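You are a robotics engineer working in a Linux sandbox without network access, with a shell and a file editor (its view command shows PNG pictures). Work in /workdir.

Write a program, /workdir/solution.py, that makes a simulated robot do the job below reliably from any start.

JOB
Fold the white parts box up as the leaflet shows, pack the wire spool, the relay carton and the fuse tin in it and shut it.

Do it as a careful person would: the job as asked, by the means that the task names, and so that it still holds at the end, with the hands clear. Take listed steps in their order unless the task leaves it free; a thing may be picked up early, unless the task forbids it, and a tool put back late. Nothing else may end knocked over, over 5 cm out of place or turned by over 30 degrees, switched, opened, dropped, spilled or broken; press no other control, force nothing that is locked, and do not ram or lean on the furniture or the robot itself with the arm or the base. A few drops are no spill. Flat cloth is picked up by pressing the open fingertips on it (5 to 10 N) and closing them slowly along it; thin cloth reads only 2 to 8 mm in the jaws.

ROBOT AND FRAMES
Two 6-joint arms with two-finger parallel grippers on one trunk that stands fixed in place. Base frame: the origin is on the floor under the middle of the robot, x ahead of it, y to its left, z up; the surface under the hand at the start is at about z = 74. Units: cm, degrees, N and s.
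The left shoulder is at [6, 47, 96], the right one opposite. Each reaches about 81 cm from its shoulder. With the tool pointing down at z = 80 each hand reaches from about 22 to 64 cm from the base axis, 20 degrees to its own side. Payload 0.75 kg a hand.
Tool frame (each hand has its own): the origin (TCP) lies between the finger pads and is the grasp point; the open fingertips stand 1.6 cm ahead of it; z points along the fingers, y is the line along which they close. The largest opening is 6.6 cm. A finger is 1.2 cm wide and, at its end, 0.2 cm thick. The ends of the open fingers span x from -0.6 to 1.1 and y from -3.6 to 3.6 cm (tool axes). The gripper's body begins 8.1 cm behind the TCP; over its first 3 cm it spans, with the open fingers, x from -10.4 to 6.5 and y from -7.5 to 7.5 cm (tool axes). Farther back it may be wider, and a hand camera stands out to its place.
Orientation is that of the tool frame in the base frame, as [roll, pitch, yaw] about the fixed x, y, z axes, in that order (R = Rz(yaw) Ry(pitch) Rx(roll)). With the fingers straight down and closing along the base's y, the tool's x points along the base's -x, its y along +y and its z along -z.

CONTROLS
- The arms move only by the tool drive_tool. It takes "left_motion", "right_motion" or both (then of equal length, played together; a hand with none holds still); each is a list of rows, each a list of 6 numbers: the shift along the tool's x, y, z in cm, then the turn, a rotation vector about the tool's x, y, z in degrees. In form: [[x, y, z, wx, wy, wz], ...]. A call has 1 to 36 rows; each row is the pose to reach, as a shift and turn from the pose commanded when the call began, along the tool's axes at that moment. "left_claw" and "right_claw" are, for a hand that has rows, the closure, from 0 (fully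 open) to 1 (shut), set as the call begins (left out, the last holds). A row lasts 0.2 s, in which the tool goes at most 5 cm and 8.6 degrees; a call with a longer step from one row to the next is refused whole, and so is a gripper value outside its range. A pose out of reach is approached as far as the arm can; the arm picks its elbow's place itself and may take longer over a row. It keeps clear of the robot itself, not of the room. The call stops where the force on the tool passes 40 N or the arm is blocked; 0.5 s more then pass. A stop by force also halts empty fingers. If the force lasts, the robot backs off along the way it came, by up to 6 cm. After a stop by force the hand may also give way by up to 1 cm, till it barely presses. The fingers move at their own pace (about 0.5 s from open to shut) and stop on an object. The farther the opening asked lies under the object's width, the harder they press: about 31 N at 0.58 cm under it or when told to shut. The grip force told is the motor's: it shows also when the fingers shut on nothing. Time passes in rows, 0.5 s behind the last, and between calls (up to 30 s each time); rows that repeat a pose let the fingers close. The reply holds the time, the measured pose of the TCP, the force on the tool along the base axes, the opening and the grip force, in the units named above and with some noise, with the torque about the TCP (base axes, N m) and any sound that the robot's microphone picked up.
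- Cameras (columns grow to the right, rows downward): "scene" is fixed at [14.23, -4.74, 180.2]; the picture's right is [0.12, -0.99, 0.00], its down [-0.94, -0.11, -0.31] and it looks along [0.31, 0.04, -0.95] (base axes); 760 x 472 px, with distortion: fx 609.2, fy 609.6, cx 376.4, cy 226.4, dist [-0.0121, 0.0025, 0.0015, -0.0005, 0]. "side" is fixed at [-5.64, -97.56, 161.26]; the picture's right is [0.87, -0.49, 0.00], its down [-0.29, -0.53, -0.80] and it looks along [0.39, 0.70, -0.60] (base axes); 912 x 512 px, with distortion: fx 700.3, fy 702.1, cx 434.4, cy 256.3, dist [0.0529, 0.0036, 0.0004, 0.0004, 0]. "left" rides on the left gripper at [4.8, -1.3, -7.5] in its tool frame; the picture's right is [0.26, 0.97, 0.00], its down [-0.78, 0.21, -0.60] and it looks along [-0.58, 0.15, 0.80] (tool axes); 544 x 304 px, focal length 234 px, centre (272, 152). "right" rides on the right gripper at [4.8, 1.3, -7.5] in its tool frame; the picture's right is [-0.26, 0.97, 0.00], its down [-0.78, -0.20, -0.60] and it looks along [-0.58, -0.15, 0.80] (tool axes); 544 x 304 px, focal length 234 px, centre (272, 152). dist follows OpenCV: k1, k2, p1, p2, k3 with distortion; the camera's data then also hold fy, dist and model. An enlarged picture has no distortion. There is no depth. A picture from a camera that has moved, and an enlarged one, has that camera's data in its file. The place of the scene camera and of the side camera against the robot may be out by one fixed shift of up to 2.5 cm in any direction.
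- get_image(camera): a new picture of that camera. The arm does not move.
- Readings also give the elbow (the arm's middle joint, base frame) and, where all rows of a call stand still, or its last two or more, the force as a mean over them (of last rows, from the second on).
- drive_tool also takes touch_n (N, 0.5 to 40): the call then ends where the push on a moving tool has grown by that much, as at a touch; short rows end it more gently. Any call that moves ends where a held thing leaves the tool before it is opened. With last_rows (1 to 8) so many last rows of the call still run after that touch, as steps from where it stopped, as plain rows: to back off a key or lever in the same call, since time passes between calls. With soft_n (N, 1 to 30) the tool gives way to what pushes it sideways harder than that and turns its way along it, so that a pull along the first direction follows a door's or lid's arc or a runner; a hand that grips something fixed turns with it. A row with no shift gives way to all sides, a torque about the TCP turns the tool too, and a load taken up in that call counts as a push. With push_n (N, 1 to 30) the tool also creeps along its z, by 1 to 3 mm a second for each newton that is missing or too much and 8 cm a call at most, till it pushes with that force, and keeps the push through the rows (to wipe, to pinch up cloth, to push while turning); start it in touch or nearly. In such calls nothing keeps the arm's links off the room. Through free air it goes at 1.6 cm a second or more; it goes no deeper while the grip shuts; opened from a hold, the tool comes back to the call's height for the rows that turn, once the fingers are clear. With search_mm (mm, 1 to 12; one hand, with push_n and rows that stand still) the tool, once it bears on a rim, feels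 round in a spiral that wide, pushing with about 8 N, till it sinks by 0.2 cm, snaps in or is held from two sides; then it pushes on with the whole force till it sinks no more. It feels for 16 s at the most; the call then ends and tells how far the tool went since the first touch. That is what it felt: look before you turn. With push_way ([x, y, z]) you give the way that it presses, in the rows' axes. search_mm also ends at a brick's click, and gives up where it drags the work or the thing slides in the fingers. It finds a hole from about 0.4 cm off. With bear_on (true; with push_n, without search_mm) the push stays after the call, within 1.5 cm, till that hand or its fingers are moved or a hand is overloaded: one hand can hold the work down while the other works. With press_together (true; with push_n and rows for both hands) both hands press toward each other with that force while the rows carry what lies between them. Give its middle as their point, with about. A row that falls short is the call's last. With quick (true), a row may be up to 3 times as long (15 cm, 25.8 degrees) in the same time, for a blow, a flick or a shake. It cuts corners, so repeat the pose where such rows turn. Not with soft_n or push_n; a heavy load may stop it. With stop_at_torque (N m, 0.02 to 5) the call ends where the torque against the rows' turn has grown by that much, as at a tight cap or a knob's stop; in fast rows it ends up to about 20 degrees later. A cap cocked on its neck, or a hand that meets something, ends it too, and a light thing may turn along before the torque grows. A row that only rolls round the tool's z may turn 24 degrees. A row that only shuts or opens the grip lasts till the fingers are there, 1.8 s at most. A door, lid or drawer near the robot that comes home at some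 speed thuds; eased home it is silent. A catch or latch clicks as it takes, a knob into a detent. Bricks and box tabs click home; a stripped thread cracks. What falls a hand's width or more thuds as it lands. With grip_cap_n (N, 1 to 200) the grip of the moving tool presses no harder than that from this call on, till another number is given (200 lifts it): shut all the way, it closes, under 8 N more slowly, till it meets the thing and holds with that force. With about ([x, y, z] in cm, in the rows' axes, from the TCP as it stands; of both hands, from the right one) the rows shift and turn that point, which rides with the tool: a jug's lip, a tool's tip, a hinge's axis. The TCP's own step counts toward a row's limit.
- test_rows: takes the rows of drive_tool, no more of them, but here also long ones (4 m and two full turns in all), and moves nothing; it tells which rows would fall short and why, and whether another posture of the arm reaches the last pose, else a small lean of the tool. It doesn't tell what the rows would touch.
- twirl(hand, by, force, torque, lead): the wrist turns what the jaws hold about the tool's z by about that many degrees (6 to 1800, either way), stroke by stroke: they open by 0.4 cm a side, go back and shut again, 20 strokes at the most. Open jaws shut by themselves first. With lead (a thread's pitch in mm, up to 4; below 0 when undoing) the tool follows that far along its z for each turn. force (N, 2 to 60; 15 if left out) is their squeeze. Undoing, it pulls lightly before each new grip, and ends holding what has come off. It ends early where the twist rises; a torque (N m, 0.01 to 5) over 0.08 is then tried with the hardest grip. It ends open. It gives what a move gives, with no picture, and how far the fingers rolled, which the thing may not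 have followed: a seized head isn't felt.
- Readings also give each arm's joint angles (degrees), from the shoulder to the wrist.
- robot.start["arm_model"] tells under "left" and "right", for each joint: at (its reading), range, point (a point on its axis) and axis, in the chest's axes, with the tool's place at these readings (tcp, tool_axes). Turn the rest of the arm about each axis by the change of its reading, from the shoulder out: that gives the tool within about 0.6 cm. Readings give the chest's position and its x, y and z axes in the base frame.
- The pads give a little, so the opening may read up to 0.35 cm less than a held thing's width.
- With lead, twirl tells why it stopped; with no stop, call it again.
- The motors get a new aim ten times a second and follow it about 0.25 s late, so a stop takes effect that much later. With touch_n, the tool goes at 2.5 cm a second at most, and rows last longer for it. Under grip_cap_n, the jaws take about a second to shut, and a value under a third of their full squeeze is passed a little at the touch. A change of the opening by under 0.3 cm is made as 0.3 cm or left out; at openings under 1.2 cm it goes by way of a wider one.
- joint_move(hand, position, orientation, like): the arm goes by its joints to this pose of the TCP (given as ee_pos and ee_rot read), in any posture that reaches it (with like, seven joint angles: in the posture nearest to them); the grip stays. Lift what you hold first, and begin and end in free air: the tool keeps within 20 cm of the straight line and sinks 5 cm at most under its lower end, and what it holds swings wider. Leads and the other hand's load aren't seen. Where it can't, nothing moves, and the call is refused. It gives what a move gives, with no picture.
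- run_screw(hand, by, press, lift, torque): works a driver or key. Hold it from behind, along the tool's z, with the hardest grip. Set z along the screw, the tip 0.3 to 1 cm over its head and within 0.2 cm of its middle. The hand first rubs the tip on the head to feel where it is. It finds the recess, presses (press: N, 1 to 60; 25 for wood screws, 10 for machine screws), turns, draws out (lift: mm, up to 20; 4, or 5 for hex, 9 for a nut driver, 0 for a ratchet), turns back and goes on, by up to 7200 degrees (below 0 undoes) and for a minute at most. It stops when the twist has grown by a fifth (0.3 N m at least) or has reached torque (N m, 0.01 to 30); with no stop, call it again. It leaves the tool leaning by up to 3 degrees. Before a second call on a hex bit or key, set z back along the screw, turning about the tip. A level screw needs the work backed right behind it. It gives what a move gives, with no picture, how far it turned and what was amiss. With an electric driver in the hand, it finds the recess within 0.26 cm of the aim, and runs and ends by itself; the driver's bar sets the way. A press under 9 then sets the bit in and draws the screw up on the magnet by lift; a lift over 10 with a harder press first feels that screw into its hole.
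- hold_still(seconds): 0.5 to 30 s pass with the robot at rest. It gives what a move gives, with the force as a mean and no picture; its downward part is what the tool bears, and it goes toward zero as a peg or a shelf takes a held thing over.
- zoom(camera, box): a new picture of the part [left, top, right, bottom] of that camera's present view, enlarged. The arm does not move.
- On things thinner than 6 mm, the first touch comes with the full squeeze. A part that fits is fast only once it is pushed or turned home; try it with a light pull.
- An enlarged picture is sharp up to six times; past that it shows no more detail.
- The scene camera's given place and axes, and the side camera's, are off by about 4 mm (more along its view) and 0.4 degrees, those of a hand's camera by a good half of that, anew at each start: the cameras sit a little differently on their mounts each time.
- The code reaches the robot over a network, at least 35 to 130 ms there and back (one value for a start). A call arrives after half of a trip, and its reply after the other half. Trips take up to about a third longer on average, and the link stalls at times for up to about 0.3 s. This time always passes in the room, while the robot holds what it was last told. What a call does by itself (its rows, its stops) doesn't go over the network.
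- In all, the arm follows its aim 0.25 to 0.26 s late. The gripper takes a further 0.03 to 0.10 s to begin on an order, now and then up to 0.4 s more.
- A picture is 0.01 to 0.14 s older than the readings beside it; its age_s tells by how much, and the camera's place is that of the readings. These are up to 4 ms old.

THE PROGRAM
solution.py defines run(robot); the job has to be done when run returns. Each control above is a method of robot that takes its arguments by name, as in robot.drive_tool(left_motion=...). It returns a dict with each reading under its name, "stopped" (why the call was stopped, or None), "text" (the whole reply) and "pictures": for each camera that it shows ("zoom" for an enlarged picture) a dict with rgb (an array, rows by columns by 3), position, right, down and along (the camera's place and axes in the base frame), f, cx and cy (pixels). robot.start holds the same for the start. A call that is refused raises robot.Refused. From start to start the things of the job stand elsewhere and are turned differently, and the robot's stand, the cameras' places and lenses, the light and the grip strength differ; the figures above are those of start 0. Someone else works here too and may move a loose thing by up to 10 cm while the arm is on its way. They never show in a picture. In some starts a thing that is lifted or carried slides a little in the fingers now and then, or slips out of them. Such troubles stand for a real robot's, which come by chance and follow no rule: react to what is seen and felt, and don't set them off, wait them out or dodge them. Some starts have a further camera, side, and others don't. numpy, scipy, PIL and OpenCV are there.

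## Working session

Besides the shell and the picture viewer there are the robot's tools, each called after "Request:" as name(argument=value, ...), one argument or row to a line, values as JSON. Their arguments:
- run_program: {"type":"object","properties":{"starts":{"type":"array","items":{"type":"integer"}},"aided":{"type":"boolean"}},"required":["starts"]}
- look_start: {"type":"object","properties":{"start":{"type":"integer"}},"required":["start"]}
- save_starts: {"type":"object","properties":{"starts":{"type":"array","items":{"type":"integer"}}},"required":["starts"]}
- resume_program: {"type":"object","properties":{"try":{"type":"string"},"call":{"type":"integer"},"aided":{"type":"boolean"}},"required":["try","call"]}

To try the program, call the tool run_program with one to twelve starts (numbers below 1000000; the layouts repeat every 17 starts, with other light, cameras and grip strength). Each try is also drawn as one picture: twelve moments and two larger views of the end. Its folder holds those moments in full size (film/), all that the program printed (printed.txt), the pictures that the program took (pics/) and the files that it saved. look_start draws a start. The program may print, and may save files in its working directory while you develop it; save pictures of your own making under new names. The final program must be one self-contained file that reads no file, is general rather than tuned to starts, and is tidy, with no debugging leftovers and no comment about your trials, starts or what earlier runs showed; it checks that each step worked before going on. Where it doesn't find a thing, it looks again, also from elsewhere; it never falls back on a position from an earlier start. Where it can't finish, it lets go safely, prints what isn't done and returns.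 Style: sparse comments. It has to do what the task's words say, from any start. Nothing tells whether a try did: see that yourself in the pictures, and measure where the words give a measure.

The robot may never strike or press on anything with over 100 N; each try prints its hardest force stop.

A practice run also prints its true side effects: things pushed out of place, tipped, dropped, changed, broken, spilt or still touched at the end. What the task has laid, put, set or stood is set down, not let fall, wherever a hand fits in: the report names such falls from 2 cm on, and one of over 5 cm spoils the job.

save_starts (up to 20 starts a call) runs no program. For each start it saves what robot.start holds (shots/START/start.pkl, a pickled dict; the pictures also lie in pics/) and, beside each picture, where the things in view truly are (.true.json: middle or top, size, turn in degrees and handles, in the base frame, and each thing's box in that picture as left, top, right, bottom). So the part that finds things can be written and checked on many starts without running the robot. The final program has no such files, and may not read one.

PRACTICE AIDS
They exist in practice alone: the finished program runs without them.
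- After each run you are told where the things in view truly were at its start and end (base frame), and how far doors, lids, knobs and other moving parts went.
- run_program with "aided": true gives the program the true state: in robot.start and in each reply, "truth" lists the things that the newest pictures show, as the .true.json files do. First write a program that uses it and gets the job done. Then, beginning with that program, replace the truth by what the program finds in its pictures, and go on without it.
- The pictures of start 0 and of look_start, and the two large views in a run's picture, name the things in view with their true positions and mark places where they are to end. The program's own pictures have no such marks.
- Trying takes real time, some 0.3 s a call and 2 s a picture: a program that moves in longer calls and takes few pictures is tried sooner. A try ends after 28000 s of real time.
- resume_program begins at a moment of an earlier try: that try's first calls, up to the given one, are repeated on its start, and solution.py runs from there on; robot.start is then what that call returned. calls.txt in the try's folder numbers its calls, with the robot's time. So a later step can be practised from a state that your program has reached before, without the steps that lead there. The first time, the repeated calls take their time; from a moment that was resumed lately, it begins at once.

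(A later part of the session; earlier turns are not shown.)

```bash
cd /workdir; ls; ls src dev; wc -l src/*; cat src/a_core.py
```

```text
dev
pics
runs
shots
solution.py
src
start0
v
dev:
cal4.pkl
e1.py
e10.py
e11.py
e12.py
e2.py
e3.py
e4.py
e5.py
e6.py
e7.py
e8.py
e9.py
flat.py
geo.py
kin.py
lib0.py
lib1.py
mk
mk.sh
mock.py
mont.py
reach.py
rect.py
t.py
x1.py
x2.py
x3.py
x4.py
x5.py

src:
a_core.py
c_fold.py
z_dev.py
  276 src/a_core.py
  207 src/c_fold.py
   52 src/z_dev.py
  535 total
"""Folds a roll-end mailer box with two arms, packs three things in it and shuts it."""
import cv2
import numpy as np
from scipy.ndimage import map_coordinates
from scipy.optimize import least_squares
from scipy.spatial.transform import Rotation

TABLE = 74.0
JAWS = 6.6
X, Y, Z = np.eye(3)


class Failed(Exception):
    pass


# ---------------------------------------------------------------- poses

def unit(v):
    return np.asarray(v, float) / np.linalg.norm(v)


def sin(deg):
    return np.sin(np.radians(deg))


def cos(deg):
    return np.cos(np.radians(deg))


def rot(axis, deg):
    return cv2.Rodrigues(unit(axis) * np.radians(deg))[0]


def rotvec(R):
    return Rotation.from_matrix(R).as_rotvec(degrees=True)


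def pose(R, p):
    M = np.eye(4)
    M[:3, :3], M[:3, 3] = R, p
    return M


def shift(x, y, z):
    return pose(np.eye(3), [x, y, z])


def about(p, axis, deg):
    R = rot(axis, deg)
    return pose(R, p - R @ p)


def apply(M, points):
    return np.asarray(points, float) @ M[:3, :3].T + M[:3, 3]


def blend(A, B, t):
    turn = Rotation.from_rotvec(rotvec(A[:3, :3].T @ B[:3, :3]) * t, degrees=True).as_matrix()
    return pose(A[:3, :3] @ turn, A[:3, 3] * (1 - t) + B[:3, 3] * t)


def hand(point, fingers, jaws):
    """Fingertip pose; the hand's camera lies on the side jaws x fingers."""
    z = unit(fingers)
    y = unit(jaws - z * (z @ jaws))
    return pose(np.column_stack([np.cross(y, z), y, z]), point)


def ramp(a, b, step):
    return np.linspace(a, b, int(np.ceil(abs(b - a) / step)) + 1)


# ---------------------------------------------------------------- arms

TIP = shift(0, 0, 1.6)
UNTIP = shift(0, 0, -1.6)
UPPER, ELBOW_SET, FORE, WRIST = 30.0, 5.95, 30.0, 19.97 + 1.6
LOW = np.array([-172, -100, 17, -172, -102, -172])
HIGH = np.array([172, 68, 170, 172, 122, 172])
STIFF = np.array([1.5, 4.8, 4.2, 0.4, 0.9, 0.25])  # N m per degree
PLAY = np.array([0.22, 0.58, 0.48, 0.17, 0.15, 0.24])  # degrees


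class Arm:
    """Poses are true fingertip poses; offsets, sag, friction and load are fed forward."""

    def __init__(self, name, reading):
        self.name = name
        self.side = 1 if name == "left" else -1
        self.sign = np.array([-1, 1, 1, -1, 1, -1]) if name == "left" else np.ones(6)
        self.shoulder = np.array([6, 47.0 * self.side, 96])
        self.offset = np.zeros(6)
        self.bias = np.zeros(6)
        self.take(reading)
        self.resume()

    def take(self, reading):
        angles = np.array(reading[self.name + "_joint angles"])[[0, 1, 3, 4, 5, 6]]
        R = Rotation.from_euler("xyz", reading[self.name + "_ee_rot"], degrees=True).as_matrix()
        self.read = pose(R, reading[self.name + "_ee_pos"])
        fine = self.ik(self.read @ TIP, angles)
        self.joints = fine if fine is not None and np.abs(fine - angles).max() < 0.3 else angles
        self.force = np.array(reading[self.name + "_ft_force"])
        self.opening = reading[self.name + "_opening"]
        self.squeeze = reading[self.name + "_gripper_force"]

    def resume(self):
        self.command = self.read
        self.goal = self.tip()
        self.aim = self.joints + self.offset
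        self.load = np.zeros(6)
        self.way = np.zeros(6)

    def chain(self, q):
        a = q * self.sign
        R1 = rot(Z, a[0])
        R2 = R1 @ rot(Y, a[1])
        R3 = R2 @ rot(Y, a[2])
        R4 = R3 @ rot(Z, a[3])
        R5 = R4 @ rot(Y, a[4])
        elbow = self.shoulder + R2 @ [ELBOW_SET, 0, UPPER]
        wrist = elbow + R3[:, 2] * FORE
        points = np.array([self.shoulder, self.shoulder, elbow, wrist, wrist, wrist])
        axes = np.array([Z, R2[:, 1], R3[:, 1], R4[:, 2], R5[:, 1], R5[:, 2]]) * self.sign[:, None]
        return pose(R5 @ rot(Z, a[5]), wrist + R5[:, 2] * WRIST), points, axes

    def fk(self, q):
        return self.chain(q)[0]

    def ik(self, M, near):
        w = M[:3, 3] - M[:3, 2] * WRIST - self.shoulder
        upper = np.hypot(UPPER, ELBOW_SET)
        c = (w @ w - upper ** 2 - FORE ** 2) / (2 * upper * FORE)
        if abs(c) > 1:
            return None
        bend, kink = np.arccos(c), np.arctan2(ELBOW_SET, UPPER)
        lift = np.arctan2(np.hypot(w[0], w[1]), w[2]) - np.arctan2(FORE * np.sin(bend), upper + FORE * c)
        a = np.degrees([np.arctan2(w[1], w[0]), lift - kink, bend + kink])
        W = (rot(Z, a[0]) @ rot(Y, a[1] + a[2])).T @ M[:3, :3]
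        options = []
        for s in (1, -1):
            b = np.degrees([np.arctan2(s * W[1, 2], s * W[0, 2]), s * np.arccos(np.clip(W[2, 2], -1, 1)),
                            np.arctan2(s * W[2, 1], -s * W[2, 0])])
            q = np.r_[a, b] * self.sign
            q[[3, 5]] += 360 * np.round((near - q)[[3, 5]] / 360)
            options.append(q)
        return min(options, key=lambda q: np.abs(q - near).sum())

    def posture(self, M):
        """The joints for M with the wrist bent the usual way, or None."""
        q = self.ik(M, np.array([0, 0, 0, 0, 720.0, 0]))
        if q is not None:
            q[[3, 5]] = (q[[3, 5]] + 180) % 360 - 180
        return q if self.allows(q, 2) else None

    def allows(self, q, margin=0):
        return q is not None and (q - self.offset > LOW + margin).all() and (q - self.offset < HIGH - margin).all()

    def room(self, way):
        """The least distance in degrees from a joint's limit along the way."""
        q, least = self.posture(way[0]), np.inf
        for M in way:
            q = None if q is None else self.ik(M, q)
            if q is None:
                return -np.inf
            least = min(least, (q - self.offset - LOW).min(), (HIGH - q + self.offset).min())
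        return least

    def tip(self):
        return self.fk(self.joints + self.offset)

    def sag(self, q):
        M, p, axes = self.chain(q)
        masses = [((p[1] + p[2]) / 2, 0.9, 1), ((p[2] + p[3]) / 2, 0.8, 2),
                  (p[3] + M[:3, 2] * 4, 0.25, 4), (apply(M, [-2.5, 0, -13.6]), 0.6, 5)]
        g = np.array([sum(np.cross(c - p[j], -0.0981 * m * Z) @ axes[j] for c, m, k in masses if k >= j)
                      for j in range(6)])
        return g * [0, 0.13, 0.16, 0.7, 0.4, 0] + [0, 0.35, 0, 0, 0, 0], PLAY + [0, 0.08 * (g[1] - 6), 0, 0, 0, 0]

    def order(self, M, load):
        """The pose to command next so that the fingertips come to M and exert the wrench load."""
        q = self.ik(M, self.aim)
        if not self.allows(q):
            raise Failed(f"the {self.name} hand cannot reach {M[:3, 3].round(1)}")
        _, p, axes = self.chain(q)
        torque = ((np.cross(M[:3, 3] - p, load[:3]) + load[3:]) * axes).sum(1) / 100
        aim = q + torque / STIFF
        self.way = np.clip(self.way + (aim - self.aim) / 0.12, -1, 1)
        self.aim, self.goal, self.load = aim, M, load
        sag, play = self.sag(q)
        return self.fk(aim - self.offset - sag - self.bias + play * self.way) @ UNTIP


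def pressing(M, force, finger=0.0):
    """A waypoint that presses down on the table, with the fingertip at finger along the jaws."""
    push = -force * Z
    return M, np.r_[push, np.cross(M[:3, 1] * finger, push)]


class Rig:
    def __init__(self, robot):
        self.robot = robot
        self.arms = [Arm(name, robot.start) for name in ("left", "right")]
        self.text = ""

    def call(self, control, **arguments):
        reply = getattr(self.robot, control)(**arguments)
        if "left_ee_pos" in reply:
            for arm in self.arms:
                arm.take(reply)
        self.text = reply["text"]
        return reply

    def place(self, arm, M):
        """Goes to M by the joints, which also fixes the commanded pose."""
        arm.aim = arm.posture(M)
        arm.way = np.sign(arm.aim - arm.joints - arm.offset)
        command = arm.order(M, np.zeros(6))
        like = np.insert(arm.aim, 2, 0)
        angles = Rotation.from_matrix(command[:3, :3]).as_euler("xyz", degrees=True)
        self.call("joint_move", hand=arm.name, position=command[:3, 3].tolist(), orientation=angles.tolist(),
                  like=like.tolist())
        arm.command = command

    def rows(self, arm, way, step, turn):
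        commands = []
        for point in way:
            M, load = point if isinstance(point, tuple) else (point, np.zeros(6))
            A, before = arm.goal, arm.load
            n = int(max(np.linalg.norm(M[:3, 3] - A[:3, 3]) / step,
                        np.linalg.norm(rotvec(A[:3, :3].T @ M[:3, :3])) / turn) + 0.999) or 1
            for t in np.arange(1, n + 1) / n:
                C = arm.order(blend(A, M, t), before + (load - before) * t)
                last = commands[-1] if commands else arm.command
                k = int(max(np.linalg.norm(C[:3, 3] - last[:3, 3]) / 4.9,
                            np.linalg.norm(rotvec(last[:3, :3].T @ C[:3, :3])) / 8.5)) + 1
                commands += [blend(last, C, (i + 1) / k) for i in range(k)]
        return commands

    def move(self, ways, opening=None, cap=None, step=3.0, turn=6.0):
        """Leads the arms through their waypoints together; returns why they were stopped, or None."""
        plans = {arm: self.rows(arm, way, step, turn) for arm, way in ways.items()}
        count = max(len(plan) for plan in plans.values())
        for first in range(0, count, 36):
            arguments = {} if cap is None else {"grip_cap_n": cap}
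            for arm, plan in plans.items():
                part = (plan + plan[-1:] * count)[first:min(first + 36, count)]
                steps = [np.linalg.inv(arm.command) @ C for C in part]
                arguments[arm.name + "_motion"] = [[*S[:3, 3].tolist(), *rotvec(S[:3, :3]).tolist()] for S in steps]
                arm.command = part[-1]
                if opening is not None:
                    arguments[arm.name + "_claw"] = float(np.clip(1 - opening / JAWS, 0, 1))
            reply = self.call("drive_tool", **arguments)
            stopped = reply["stopped"] or ("out of reach" if "out of reach" in reply["text"] else None)
            if stopped:
                for arm in plans:
                    arm.resume()
                return stopped
        return None

    def travel(self, arm, M, opening=None):
        """Goes straight to M through free air, turning the hand the way its joints allow."""
        first, last = arm.ik(arm.goal, arm.aim), arm.posture(M)
        if last is None:
            raise Failed(f"the {arm.name} hand cannot reach {M[:3, 3].round(1)}")
        way = []
        for t in ramp(0, 1, 10 / max(np.abs(last - first).max(), 1))[1:]:
            W = arm.fk(first + (last - first) * t)
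            straight = pose(W[:3, :3], arm.goal[:3, 3] * (1 - t) + M[:3, 3] * t)
            way.append(straight if arm.allows(arm.ik(straight, first + (last - first) * t), 1) else W)
        stopped = self.move({arm: way}, opening, step=4.0, turn=7.0)
        if not stopped:
            error = arm.joints + arm.offset - arm.aim
            arm.bias += 0.4 * np.clip(error, -0.6, 0.6)
        return stopped
```

```bash
cd /workdir; cat src/c_fold.py; cat src/z_dev.py; cat dev/x5.py; cat dev/mk
```

```text
# ---------------------------------------------------------------- folding
# Box frame: origin on the table under the middle of the base, y towards the lid, x towards the robot.
# It is left-handed when the lid lies to the left, so that one choreography serves both cases.

CARD = 0.3


class Job:
    def __init__(self, rig):
        self.rig = rig
        self.box = np.eye(4)
        self.front, self.rear = rig.arms

    def set_box(self, M):
        lid_left = M[1, 1] > 0
        self.box = M @ np.diag([-1 if lid_left else 1, 1, 1, 1])
        self.front, self.rear = self.rig.arms[::-1] if lid_left else self.rig.arms

    def world(self, M):
        return self.box @ M @ np.diag([1, np.sign(np.linalg.det(self.box)), 1, 1])

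    def go(self, arm, way, **options):
        stopped = self.rig.move({arm: way}, **options)
        if stopped:
            raise Failed(f"the {arm.name} hand was stopped: {stopped}")

    def rise(self, arm, height, opening=None):
        M = arm.goal
        if M[2, 3] < TABLE + height:
            self.go(arm, [M, shift(0, 0, TABLE + height - M[2, 3]) @ M], opening=opening)

    def come(self, arm, M, height=9.0, opening=None):
        """Brings the hand over M."""
        self.rise(arm, height)
        stopped = self.rig.travel(arm, shift(0, 0, max(TABLE + height - M[2, 3], 0)) @ M, opening)
        if stopped:
            raise Failed(f"the {arm.name} hand was stopped: {stopped}")

    def park(self, arm):
        self.come(arm, parked(arm), 12)

    def drag(self, target):
        """Slides the flat blank to the target pose under the fingertips of both hands."""
        start = self.box
        turn = rotvec(target[:3, :3] @ start[:3, :3].T)[2]
        stages = [pose(rot(Z, turn * t) @ start[:3, :3], start[:3, 3] * (1 - t) + target[:3, 3] * t)
                  for t in ramp(0, 1, 0.1)]
        holds = {}
        for arm, spot in ((self.front, (2, -10, CARD)), (self.rear, (2, 20, CARD))):
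            points = [apply(B, spot) for B in stages]
            holds[arm] = upright(arm, points, np.cross(Z, points[0] - arm.shoulder))
            self.come(arm, holds[arm], 8, opening=0)
        self.rig.move({arm: [shift(0, 0, 1) @ M, M, pressing(M, 10), pressing(M, 10)] for arm, M in holds.items()}, step=1.5)
        ways = {}
        for arm, M in holds.items():
            spot = apply(np.linalg.inv(start), arm.tip()[:3, 3])
            points = np.array([apply(B, spot) for B in stages])
            ways[arm] = [(pose(M[:3, :3], p), np.r_[4.0 * unit(d + 1e-9) - 10 * Z, 0, 0, 0])
                         for p, d in zip(points[1:], np.diff(points, axis=0))]
        self.rig.move(ways, step=1.0)
        self.rig.move({arm: [pressing(arm.tip(), 4), arm.tip(), shift(0, 0, 5) @ arm.tip()] for arm in holds})
        self.box = target

    def wait(self, seconds):
        self.rig.call("hold_still", seconds=seconds)

    def hold(self, arm, x, y, lean=30.0, z=CARD, force=15):
        """Presses the card down with two open fingertips, the hand leaning away from the other one."""
        away = 1 if arm is self.rear else -1
        M = self.world(hand([x, y, z + 0.55 * sin(lean)], [0, -away * sin(lean), -cos(lean)], -away * X))
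        if np.linalg.norm(M - arm.goal) < 6:
            self.let_go(arm, 1.5)
        else:
            self.come(arm, M, 9, JAWS)
        self.go(arm, [shift(0, 0, 1.2) @ M, M, pressing(M, force / 2), pressing(M, force)], step=1.5)

    def let_go(self, arm, height):
        M = arm.tip()
        self.go(arm, [M, M, shift(0, 0, height) @ M])

    def raise_panel(self, arm, hinge, out, width, facing, goal=None, least_lean=0):
        """Picks a flat panel's edge up and, with a goal, bends the panel over to that angle.

        One fingertip stands on the card inside the hinge while the other takes the edge and the hand
        rolls inwards. The crease keeps part of that, so the next stroke takes the edge higher on the pad."""
        hinge, along = np.array([*hinge, 0.0]), np.cross(out, Z)
        own = np.sign(along @ (apply(np.linalg.inv(self.box), arm.shoulder) - hinge))

        def face(angle, radius=width):
            return np.array([radius * cos(angle) + 0.15 * sin(angle), 0.15 + radius * sin(angle) - 0.15 * cos(angle)])

        def fingers(middle, roll, lean):
            down = (out * sin(roll) - Z * cos(roll)) * cos(lean) - along * own * sin(lean)
            p = hinge + out * middle[0] + Z * (middle[1] + 0.55 * sin(lean))
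            return self.world(hand(p, down, (out * cos(roll) + Z * sin(roll)) * facing))

        gap = min(width + 1.3, JAWS)
        span = gap - 0.45
        foot = np.array([width - span, CARD])

        outward = self.box[:3, :3] @ out

        def standing(roll, gap, force=0, push=0):
            M = fingers(foot + np.array([cos(roll), sin(roll)]) * gap / 2, roll, lean)
            load = pressing(M, force, -gap / 2 * np.sign(M[:3, 1] @ outward))[1]
            return (M, load - np.r_[push * outward, 0, 0, 0]) if force else M

        for lean in range(least_lean, 32, 2):
            if arm.room([shift(0, 0, z) @ standing(-3, gap) for z in (9, -0.5)] + [standing(44, 6)]) > 3:
                break
        self.come(arm, standing(-2.8, gap), 9, gap)
        for level, roll, push in ((-2.8, 28, 6), (-2, 38, 3)):
            self.go(arm, [shift(0, 0, 0.6) @ standing(level, gap)] + [standing(level, gap, f) for f in (0, 10, 20, 20)], step=1.5)
            self.go(arm, [standing(r, span, 20, min(2 * (r - level), push)) for r in ramp(level, 1.5, 0.35)], opening=width - 0.35, cap=12)
            self.go(arm, [standing(r, span - r * 0.012, 20, push) for r in ramp(2, roll, 2)])
            if DEBUG: show(self, f'rolled lean {lean}', arm, [])
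            self.wait(3)
            self.go(arm, [standing(roll, gap, 4)] * 2, opening=gap)
            self.go(arm, [shift(0, 0, 0.3) @ standing(r, gap) for r in ramp(roll, 0, 6)])
            if DEBUG: resee(self)
        if DEBUG: show(self, f'let go', arm)
        if goal is None:
            return
        way = []
        for a in ramp(12, goal, 6):
            pad = face(a) - [0, 1.1] if a < 90 else face(a, width - 1.1) + [0.1 * (sin(a) - 1), 0]
            M = fingers(pad - [gap / 2, 0], 0, lean)
            push = self.box[:3, :3] @ (Z * cos(a) - out * sin(a)) * a * 0.018
            way.append((M, np.r_[push, 0, 0, 0]))
        self.go(arm, way)
        self.wait(10)
        if DEBUG: show(self, f'swept', arm)
        back = [M for M, _ in way[::-1] if M[2, 3] >= 0][:int((goal - 70) / 6)]
        self.go(arm, back + [shift(0, 0, 4) @ back[-1]])

    def fold_ear(self, arm, x, y):
        """Takes the ear at corner (x, y) by its upper edge and turns it about its hinge."""
        hinge = np.array([8.65 * x, 7.32 * y, 3.6])

        def held(angle, facing=None):
            radial = np.array([-x * sin(angle), y * cos(angle), 0])
            return self.world(hand(hinge + radial * 3.4, -Z, np.cross(Z, radial) * (facing or way_round)))

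        way_round = max((1, -1), key=lambda f: arm.room([held(a, f) for a in ramp(0, 153, 20)]))
        self.come(arm, held(0), 9, 4.0)
        self.go(arm, [shift(*self.box[:3, 0] * x * 0.5) @ held(0)])
        self.go(arm, [held(0)] * 7, opening=0, cap=15)
        if DEBUG: show(self, f'ear taken', arm)
        self.go(arm, [held(a) for a in ramp(0, 153, 6)], turn=7)
        self.wait(10)
        if DEBUG: show(self, f'ear bent', arm)
        self.go(arm, [held(a) for a in ramp(153, 92, 6)], turn=7)
        self.go(arm, [held(92)] * 2 + [shift(0, 0, 5) @ held(92)], opening=2.5)

    def across(self, y, z, roll, x=0.0):
        """A hand whose jaws close in the y-z plane; a positive roll points its fingers towards the lid."""
        return self.world(hand([x, y, z], [0, sin(roll), -cos(roll)], [0, -cos(roll), -sin(roll)]))

    def roll_front(self):
        """Lifts the front wall by its raised end, rolls the inner wall over and clamps it home."""
        arm = self.front

        def arc(angle):
            return np.array([-7.65, 0]) + max(9.6 - angle * 0.02, 8.9) * np.array([-cos(angle), sin(angle)])

        def rolled(angle):
            top = np.interp(angle, (46, 100, 180), (8, 45, 90))
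            return np.array([-7.85 + 0.68 * sin(top) + 4.0 * sin(angle) - 0.15 * cos(angle),
                             5.45 + 0.68 * cos(top) + 4.0 * cos(angle) + 0.15 * sin(angle)])

        def inner(point, roll, gap, push=(0, 0)):
            M = self.across(*(point - np.array([cos(roll), sin(roll)]) * gap / 2), roll)
            force = self.box[:3, :3] @ [0, *push]
            return M, np.r_[force, np.cross(apply(self.box, [0, *point]) - M[:3, 3], force)]

        self.rise(arm, 5)
        self.go(arm, [self.across(-21, 5, 35), self.across(-20.5, 1.0, 35)], opening=0, cap=200)
        self.go(arm, [self.across(y, 0.6, 35) for y in (-19.5, -17.4)] + [inner(arc(a), 35, 0) for a in ramp(10, 45, 5)], step=1.0)
        self.go(arm, [arm.goal] * 3, opening=JAWS)
        if DEBUG: show(self, 'opened', arm, ['side'])
        self.go(arm, [inner(arc(a), 35, JAWS, (2, 0)) for a in ramp(68, 106, 4)])
        if DEBUG: show(self, 'front up', arm, ['side'])
        for part in (ramp(50, 80, 3), ramp(80, 110, 3)):
            self.go(arm, [inner(rolled(a), np.interp(a, (50, 110), (35, 0)), JAWS, (1, -5)) for a in part])
            if DEBUG: show(self, 'front over', arm, ['side'])
        for a in (118, 128, 138, 147, 155, 162):
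            gap = rolled(a)[0] + 7.9
            self.go(arm, [inner(rolled(a), 0, gap, (0, -5 * sin(a)))] * 3, opening=gap)
            if DEBUG: show(self, f'front {a}', arm, [])
        self.go(arm, [self.across(-7.3, 1.6, 0)] * 4, opening=0)
        if DEBUG: show(self, 'clamped', arm, ['side'])


def upright(arm, points, jaws):
    """The steepest hand that reaches all the points; its pose at the first."""
    out = unit((np.mean(points, axis=0) - arm.shoulder) * [1, 1, 0])
    for lean in range(0, 50, 3):
        fingers = out * sin(lean) - Z * cos(lean)
        if all(arm.posture(hand(p + Z * up, fingers, jaws)) is not None for p in points for up in (0, 8)):
            return hand(points[0], fingers, jaws)
    raise Failed(f"the {arm.name} hand cannot reach {np.round(points[0], 1)}")


def parked(arm):
    return hand([33, 36 * arm.side, TABLE + 24], -Z, Y)


# ---------------------------------------------------------------- development only
np.set_printoptions(precision=2, suppress=True, linewidth=200)
OFF={7:{'left':[-0.14,0.55-0.3,0.04,0.48,-0.7,-1.91],'right':[-0.87,-0.23+0.27,-0.07,2.24,1.38,-1.31]}}
LOG=open('out.txt','w'); TRUTH={}; TRACE=[]; PICS=[]
def log(*a): print(*a,file=LOG,flush=True)
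_call=Rig.call
def _logged(self,control,**k):
    r=_call(self,control,**k); self.n=getattr(self,'n',0)+1; self.time=r.get('time_s')
    for t in r.get('truth') or []: TRUTH[t['name'].replace('white parts box ','')]=dict(t,n=self.n)
    extra=[l for l in r['text'].split('\n') if l.strip() and not l.startswith(('left_','right_','chest ','time_s','left joints','right joints','stops so far'))]
    if extra and control in('drive_tool','hold_still'): log('  !!',self.n,extra)
    st={a.name:dict(cmd=a.command,joints=a.joints,offset=a.offset.copy(),goal=a.goal,load=a.load,aim=a.aim,way=a.way,force=a.force,moment=r.get(a.name+'_moment'),opening=a.opening,read=a.read) for a in self.arms}
    TRACE.append((control,st))
    for name,p in (r.get('pictures') or {}).items(): PICS.append(dict(n=self.n,cam=k.get('camera',name),zoom=name=='zoom',pic=p,arms=st,truth=dict(TRUTH)))
    return r
Rig.call=_logged
def dump():
    import pickle; pickle.dump(TRACE,open('trace.pkl','wb')); pickle.dump(PICS,open('log.pkl','wb'))
SHORT={'right side':'Rs','left side':'Ls','right front ear':'Rfe','left front ear':'Lfe','right back ear':'Rbe','left back ear':'Lbe','front wall':'fw','wall top':'wt','inner wall':'iw','back wall':'bw','lid':'lid','lid flap':'flap','right lid wing':'Rw','left lid wing':'Lw'}
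def true_box():
    t=TRUTH['white parts box']; return pose(rot(Z,t['yaw']),[*t['centre'][:2],TABLE])
def show(job,tag,arm=None,cams=None,only=None):
    rig=job.rig
    for c in cams if cams is not None else [arm.name if arm else 'scene']: rig.call('get_image',camera=c)
    t=TRUTH['white parts box']; s=f"{rig.n} {tag}: {t['centre'][0]},{t['centre'][1]},{t['yaw']}"+(f" tilt {t['tilt']}" if t['tilt'] else '')+' '
    s+=' '.join(f"{SHORT[k]}{'' if v['n']>rig.n-len(cams or [1]) else '?'}={v['now']:.0f}" for k,v in sorted(TRUTH.items()) if 'now' in v and abs(v['now'])>0.7 and (only is None or SHORT[k] in only))
    if arm:
        I=np.linalg.inv(job.box); M=arm.tip()
        s+=f" | {apply(I,M[:3,3]).round(1)} err {I[:3,:3]@(M-arm.goal)[:3,3]} r {(I[:3,:3]@rotvec(M[:3,:3]@arm.goal[:3,:3].T)).round(0)} F {(I[:3,:3]@arm.force).round(0)} op {arm.opening}"
    log(s)
def snap(job,cam,p,size):
    rig=job.rig; c=rig.robot.start['pictures'].get(cam) or CAMS[cam]; d=apply(job.box,p)-c['position']; z=d@c['along']
    u=c['cx']+c['f']*(d@c['right'])/z; v=c['cy']+c['f']*(d@c['down'])/z; h=c['f']*size/z/2; H,W=c['rgb'].shape[:2]; w=h*W/H
    u=np.clip(u,w,W-w); v=np.clip(v,h,H-h); rig.call('zoom',camera=cam,box=[int(b) for b in (u-w,v-h,u+w,v+h)])
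CAMS={}
def begin(robot,n=7):
    for t in robot.start.get('truth') or []: TRUTH[t['name'].replace('white parts box ','')]=dict(t,n=0)
    rig=Rig(robot)
    for a in rig.arms: a.offset=np.array(OFF[n][a.name]); a.resume()
    job=Job(rig)
    if type(robot).__name__!='Mock':
        for c in ('scene','side'):
            if c not in (robot.start.get('pictures') or {}): CAMS[c]=rig.call('get_image',camera=c)['pictures'][c]
    robot.start.setdefault('pictures',{})
    job.set_box(true_box()); return job
def resee(job):
    if type(job.rig.robot).__name__!='Mock': job.set_box(true_box())
def resync(job):
    """after a resume the commanded pose is unknown"""
    for a in job.rig.arms: a.resume()
DEBUG=True
def run(robot):
    job=begin(robot); rig=job.rig; F,L=job.front,job.rear
    if type(robot).__name__=='Mock': job.set_box(pose(rot(Z,181),[40.1,3.7,TABLE]))
    try:
        for a in (F,L):
            job.rise(a,12); rig.place(a,parked(a))
        resee(job)
        job.hold(L,0,4,force=20)
        job.raise_panel(F,(0,-13.5),-Y,5.35,1); resee(job)
        job.roll_front(); snap(job,'side',[0,-5,2],30)
        job.go(F,[F.goal]*3+[shift(0,0,8)@F.goal],opening=3); show(job,'free',F,['side'])
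    except Failed as e: log('FAILED',e); print(e)
    finally: dump()
#!/bin/bash
# mk experiment.py [mock start]
cd /workdir; cat src/[a-c]_*.py src/z_dev.py dev/$1 > solution.py; mkdir -p /tmp/mock; cd /tmp/mock; [ -n "$2" ] && python3 /workdir/dev/mock.py $2
```

```bash
cd /workdir; ls runs | tail -5; cat runs/037*/out.txt; ls runs/037*/pics; cat dev/mont.py
```

```text
033_start7
034_start7
035_start7
036_start7
037_start7
11 rolled lean 0: 39.9,3.3,-179.0 iw=18 Lfe=90 Ls=79 Rfe=91 Rs=80 wt=14 | [  0.3 -15.3   1.5] err [ 0.27 -0.07 -0.17] r [ 2. -1.  1.] F [  6. -15.  26.] op 5.58
17 rolled lean 0: 39.9,3.2,-179.0 iw=36 Lfe=90 Ls=79 Rfe=91 Rs=80 wt=10 | [  0.2 -15.1   1.9] err [ 0.15 -0.21 -0.17] r [ 1. -1.  2.] F [  7. -13.  28.] op 5.34
21 let go: 39.9,3.2,-179.0 iw=18 Lfe=90 Ls=79 Rfe=91 Rs=80 wt=1 | [  0.  -16.1   0.7] err [ 0.03 -0.08  0.07] r [0. 0. 0.] F [-3.  2. -2.] op 6.55
26 opened: 39.9,3.2,-179.0 fw=44 iw=40 Lfe=90 Ls=79 Rfe=91 Rs=80 wt=12 | [ -0.3 -14.4   6.3] err [-0.26 -0.47  0.04] r [-0.  0.  0.] F [ 1. -3.  0.] op 6.55
28 front up: 39.9,3.2,-179.0 fw=91 iw=31 Lfe=94 Ls=79 Rfe=94 Rs=80 wt=8 | [-0.2 -8.   6.9] err [-0.18 -0.08  0.24] r [0. 0. 0.] F [ 3. -5.  1.] op 6.55
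30 front over: 39.9,3.2,-179.0 fw=93 iw=61 Lfe=104 Ls=79 Rfe=105 Rs=79 wt=15 | [-0.2 -7.   5.8] err [-0.2  -0.27 -0.12] r [-0.  0.  0.] F [ 1. -3.  5.] op 6.59
32 front over: 39.9,3.2,-179.0 fw=93 iw=76 Lfe=105 Ls=79 Rfe=106 Rs=80 wt=16 | [-0.3 -6.9  5.8] err [-0.28 -0.08  1.15] r [ 1.  0. -0.] F [  8. -11.  18.] op 6.47
33 front 118: 39.9,3.2,-179.0 fw=93 iw=78 Lfe=105 Ls=80 Rfe=106 Rs=80 wt=15 | [-0.3 -5.8  5.7] err [-0.28  0.03  1.58] r [0. 1. 0.] F [  8. -11.  22.] op 4.13
34 front 128: 39.9,3.1,-179.0 fw=93 iw=79 Lfe=105 Ls=81 Rfe=106 Rs=81 wt=17 | [-0.3 -5.6  5.6] err [-0.29  0.4   2.14] r [ 1.  1. -0.] F [ 5. -7. 29.] op 3.71
35 front 138: 39.9,3.1,-179.0 fw=92 iw=81 Lfe=104 Ls=81 Rfe=106 Rs=81 wt=16 | [-0.3 -5.5  5.5] err [-0.3   0.64  2.61] r [ 2.  1. -0.] F [ 8. -9. 34.] op 3.63
36 front 147: 39.9,3.1,-179.0 fw=92 iw=87 Lfe=103 Ls=82 Rfe=104 Rs=82 wt=12 | [-0.3 -5.6  5.4] err [-0.33  0.83  3.  ] r [ 2.  1. -0.] F [ 8. -9. 36.] op 3.55
  !! 37 ['stopped in row 1 (left hand): the force on the tool passed its limit at 47 N (the readings are from after the stop); the commanded pose is now the measured one']
FAILED the left hand was stopped: stopped in row 1 (left hand): the force on the tool passed its limit at 47 N (the readings are from after the stop); the commanded pose is now the measured one
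112_scene.json
112_scene.png
113_side.json
113_side.png
136_left.json
136_left.png
141_side.json
141_side.png
144_side.json
144_side.png
146_side.json
146_side.png
148_side.json
148_side.png
import cv2,numpy as np,sys,glob
def mont(ims,cols,w=None,out='/workdir/v/m.png',labels=None):
    ims=[cv2.imread(i) if isinstance(i,str) else i for i in ims]
    w=w or ims[0].shape[1]; h=int(w*0.622)
    o=[]
    for k,i in enumerate(ims):
        s=min(w/i.shape[1],h/i.shape[0]); j=cv2.resize(i,None,fx=s,fy=s,interpolation=cv2.INTER_AREA if s<1 else cv2.INTER_CUBIC); c=np.zeros((h,w,3),np.uint8); c[:j.shape[0],:j.shape[1]]=j[:h,:w]
        if labels: cv2.putText(c,str(labels[k]),(4,16),0,0.5,(0,255,0),1)
        o.append(c)
    while len(o)%cols: o.append(o[0]*0)
    cv2.imwrite(out,np.vstack([np.hstack(o[r:r+cols]) for r in range(0,len(o),cols)]))
def gam(i,g): return (255*(i/255.)**g).astype(np.uint8)
if __name__=='__main__':
    run=glob.glob(f'/workdir/runs/{int(sys.argv[1]):03d}_*')[0]; cols=int(sys.argv[2]); w=int(sys.argv[3]); g=float(sys.argv[4])
    fs=sorted(glob.glob(run+'/pics/*.png'))
    if len(sys.argv)>5:
        sel=[]
        for a in sys.argv[5:]:
            if a.isdigit(): sel+=[f for f in fs if int(f.split('/')[-1].split('_')[0])==int(a)]
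            elif '-' in a: lo,hi=map(int,a.split('-')); sel+=[f for f in fs if lo<=int(f.split('/')[-1].split('_')[0])<=hi]
            else: sel+=[f for f in fs if a in f.split('/')[-1] and not f.split('/')[-1].startswith('000')]
        fs=sel
    mont([gam(cv2.imread(f),g) for f in fs],cols,w,labels=[f.split('/')[-1][:-4] for f in fs])
```

```bash
cd /workdir; python3 dev/mont.py 37 2 900 1.3 144 146 148 141
```

```text
(no output)
```

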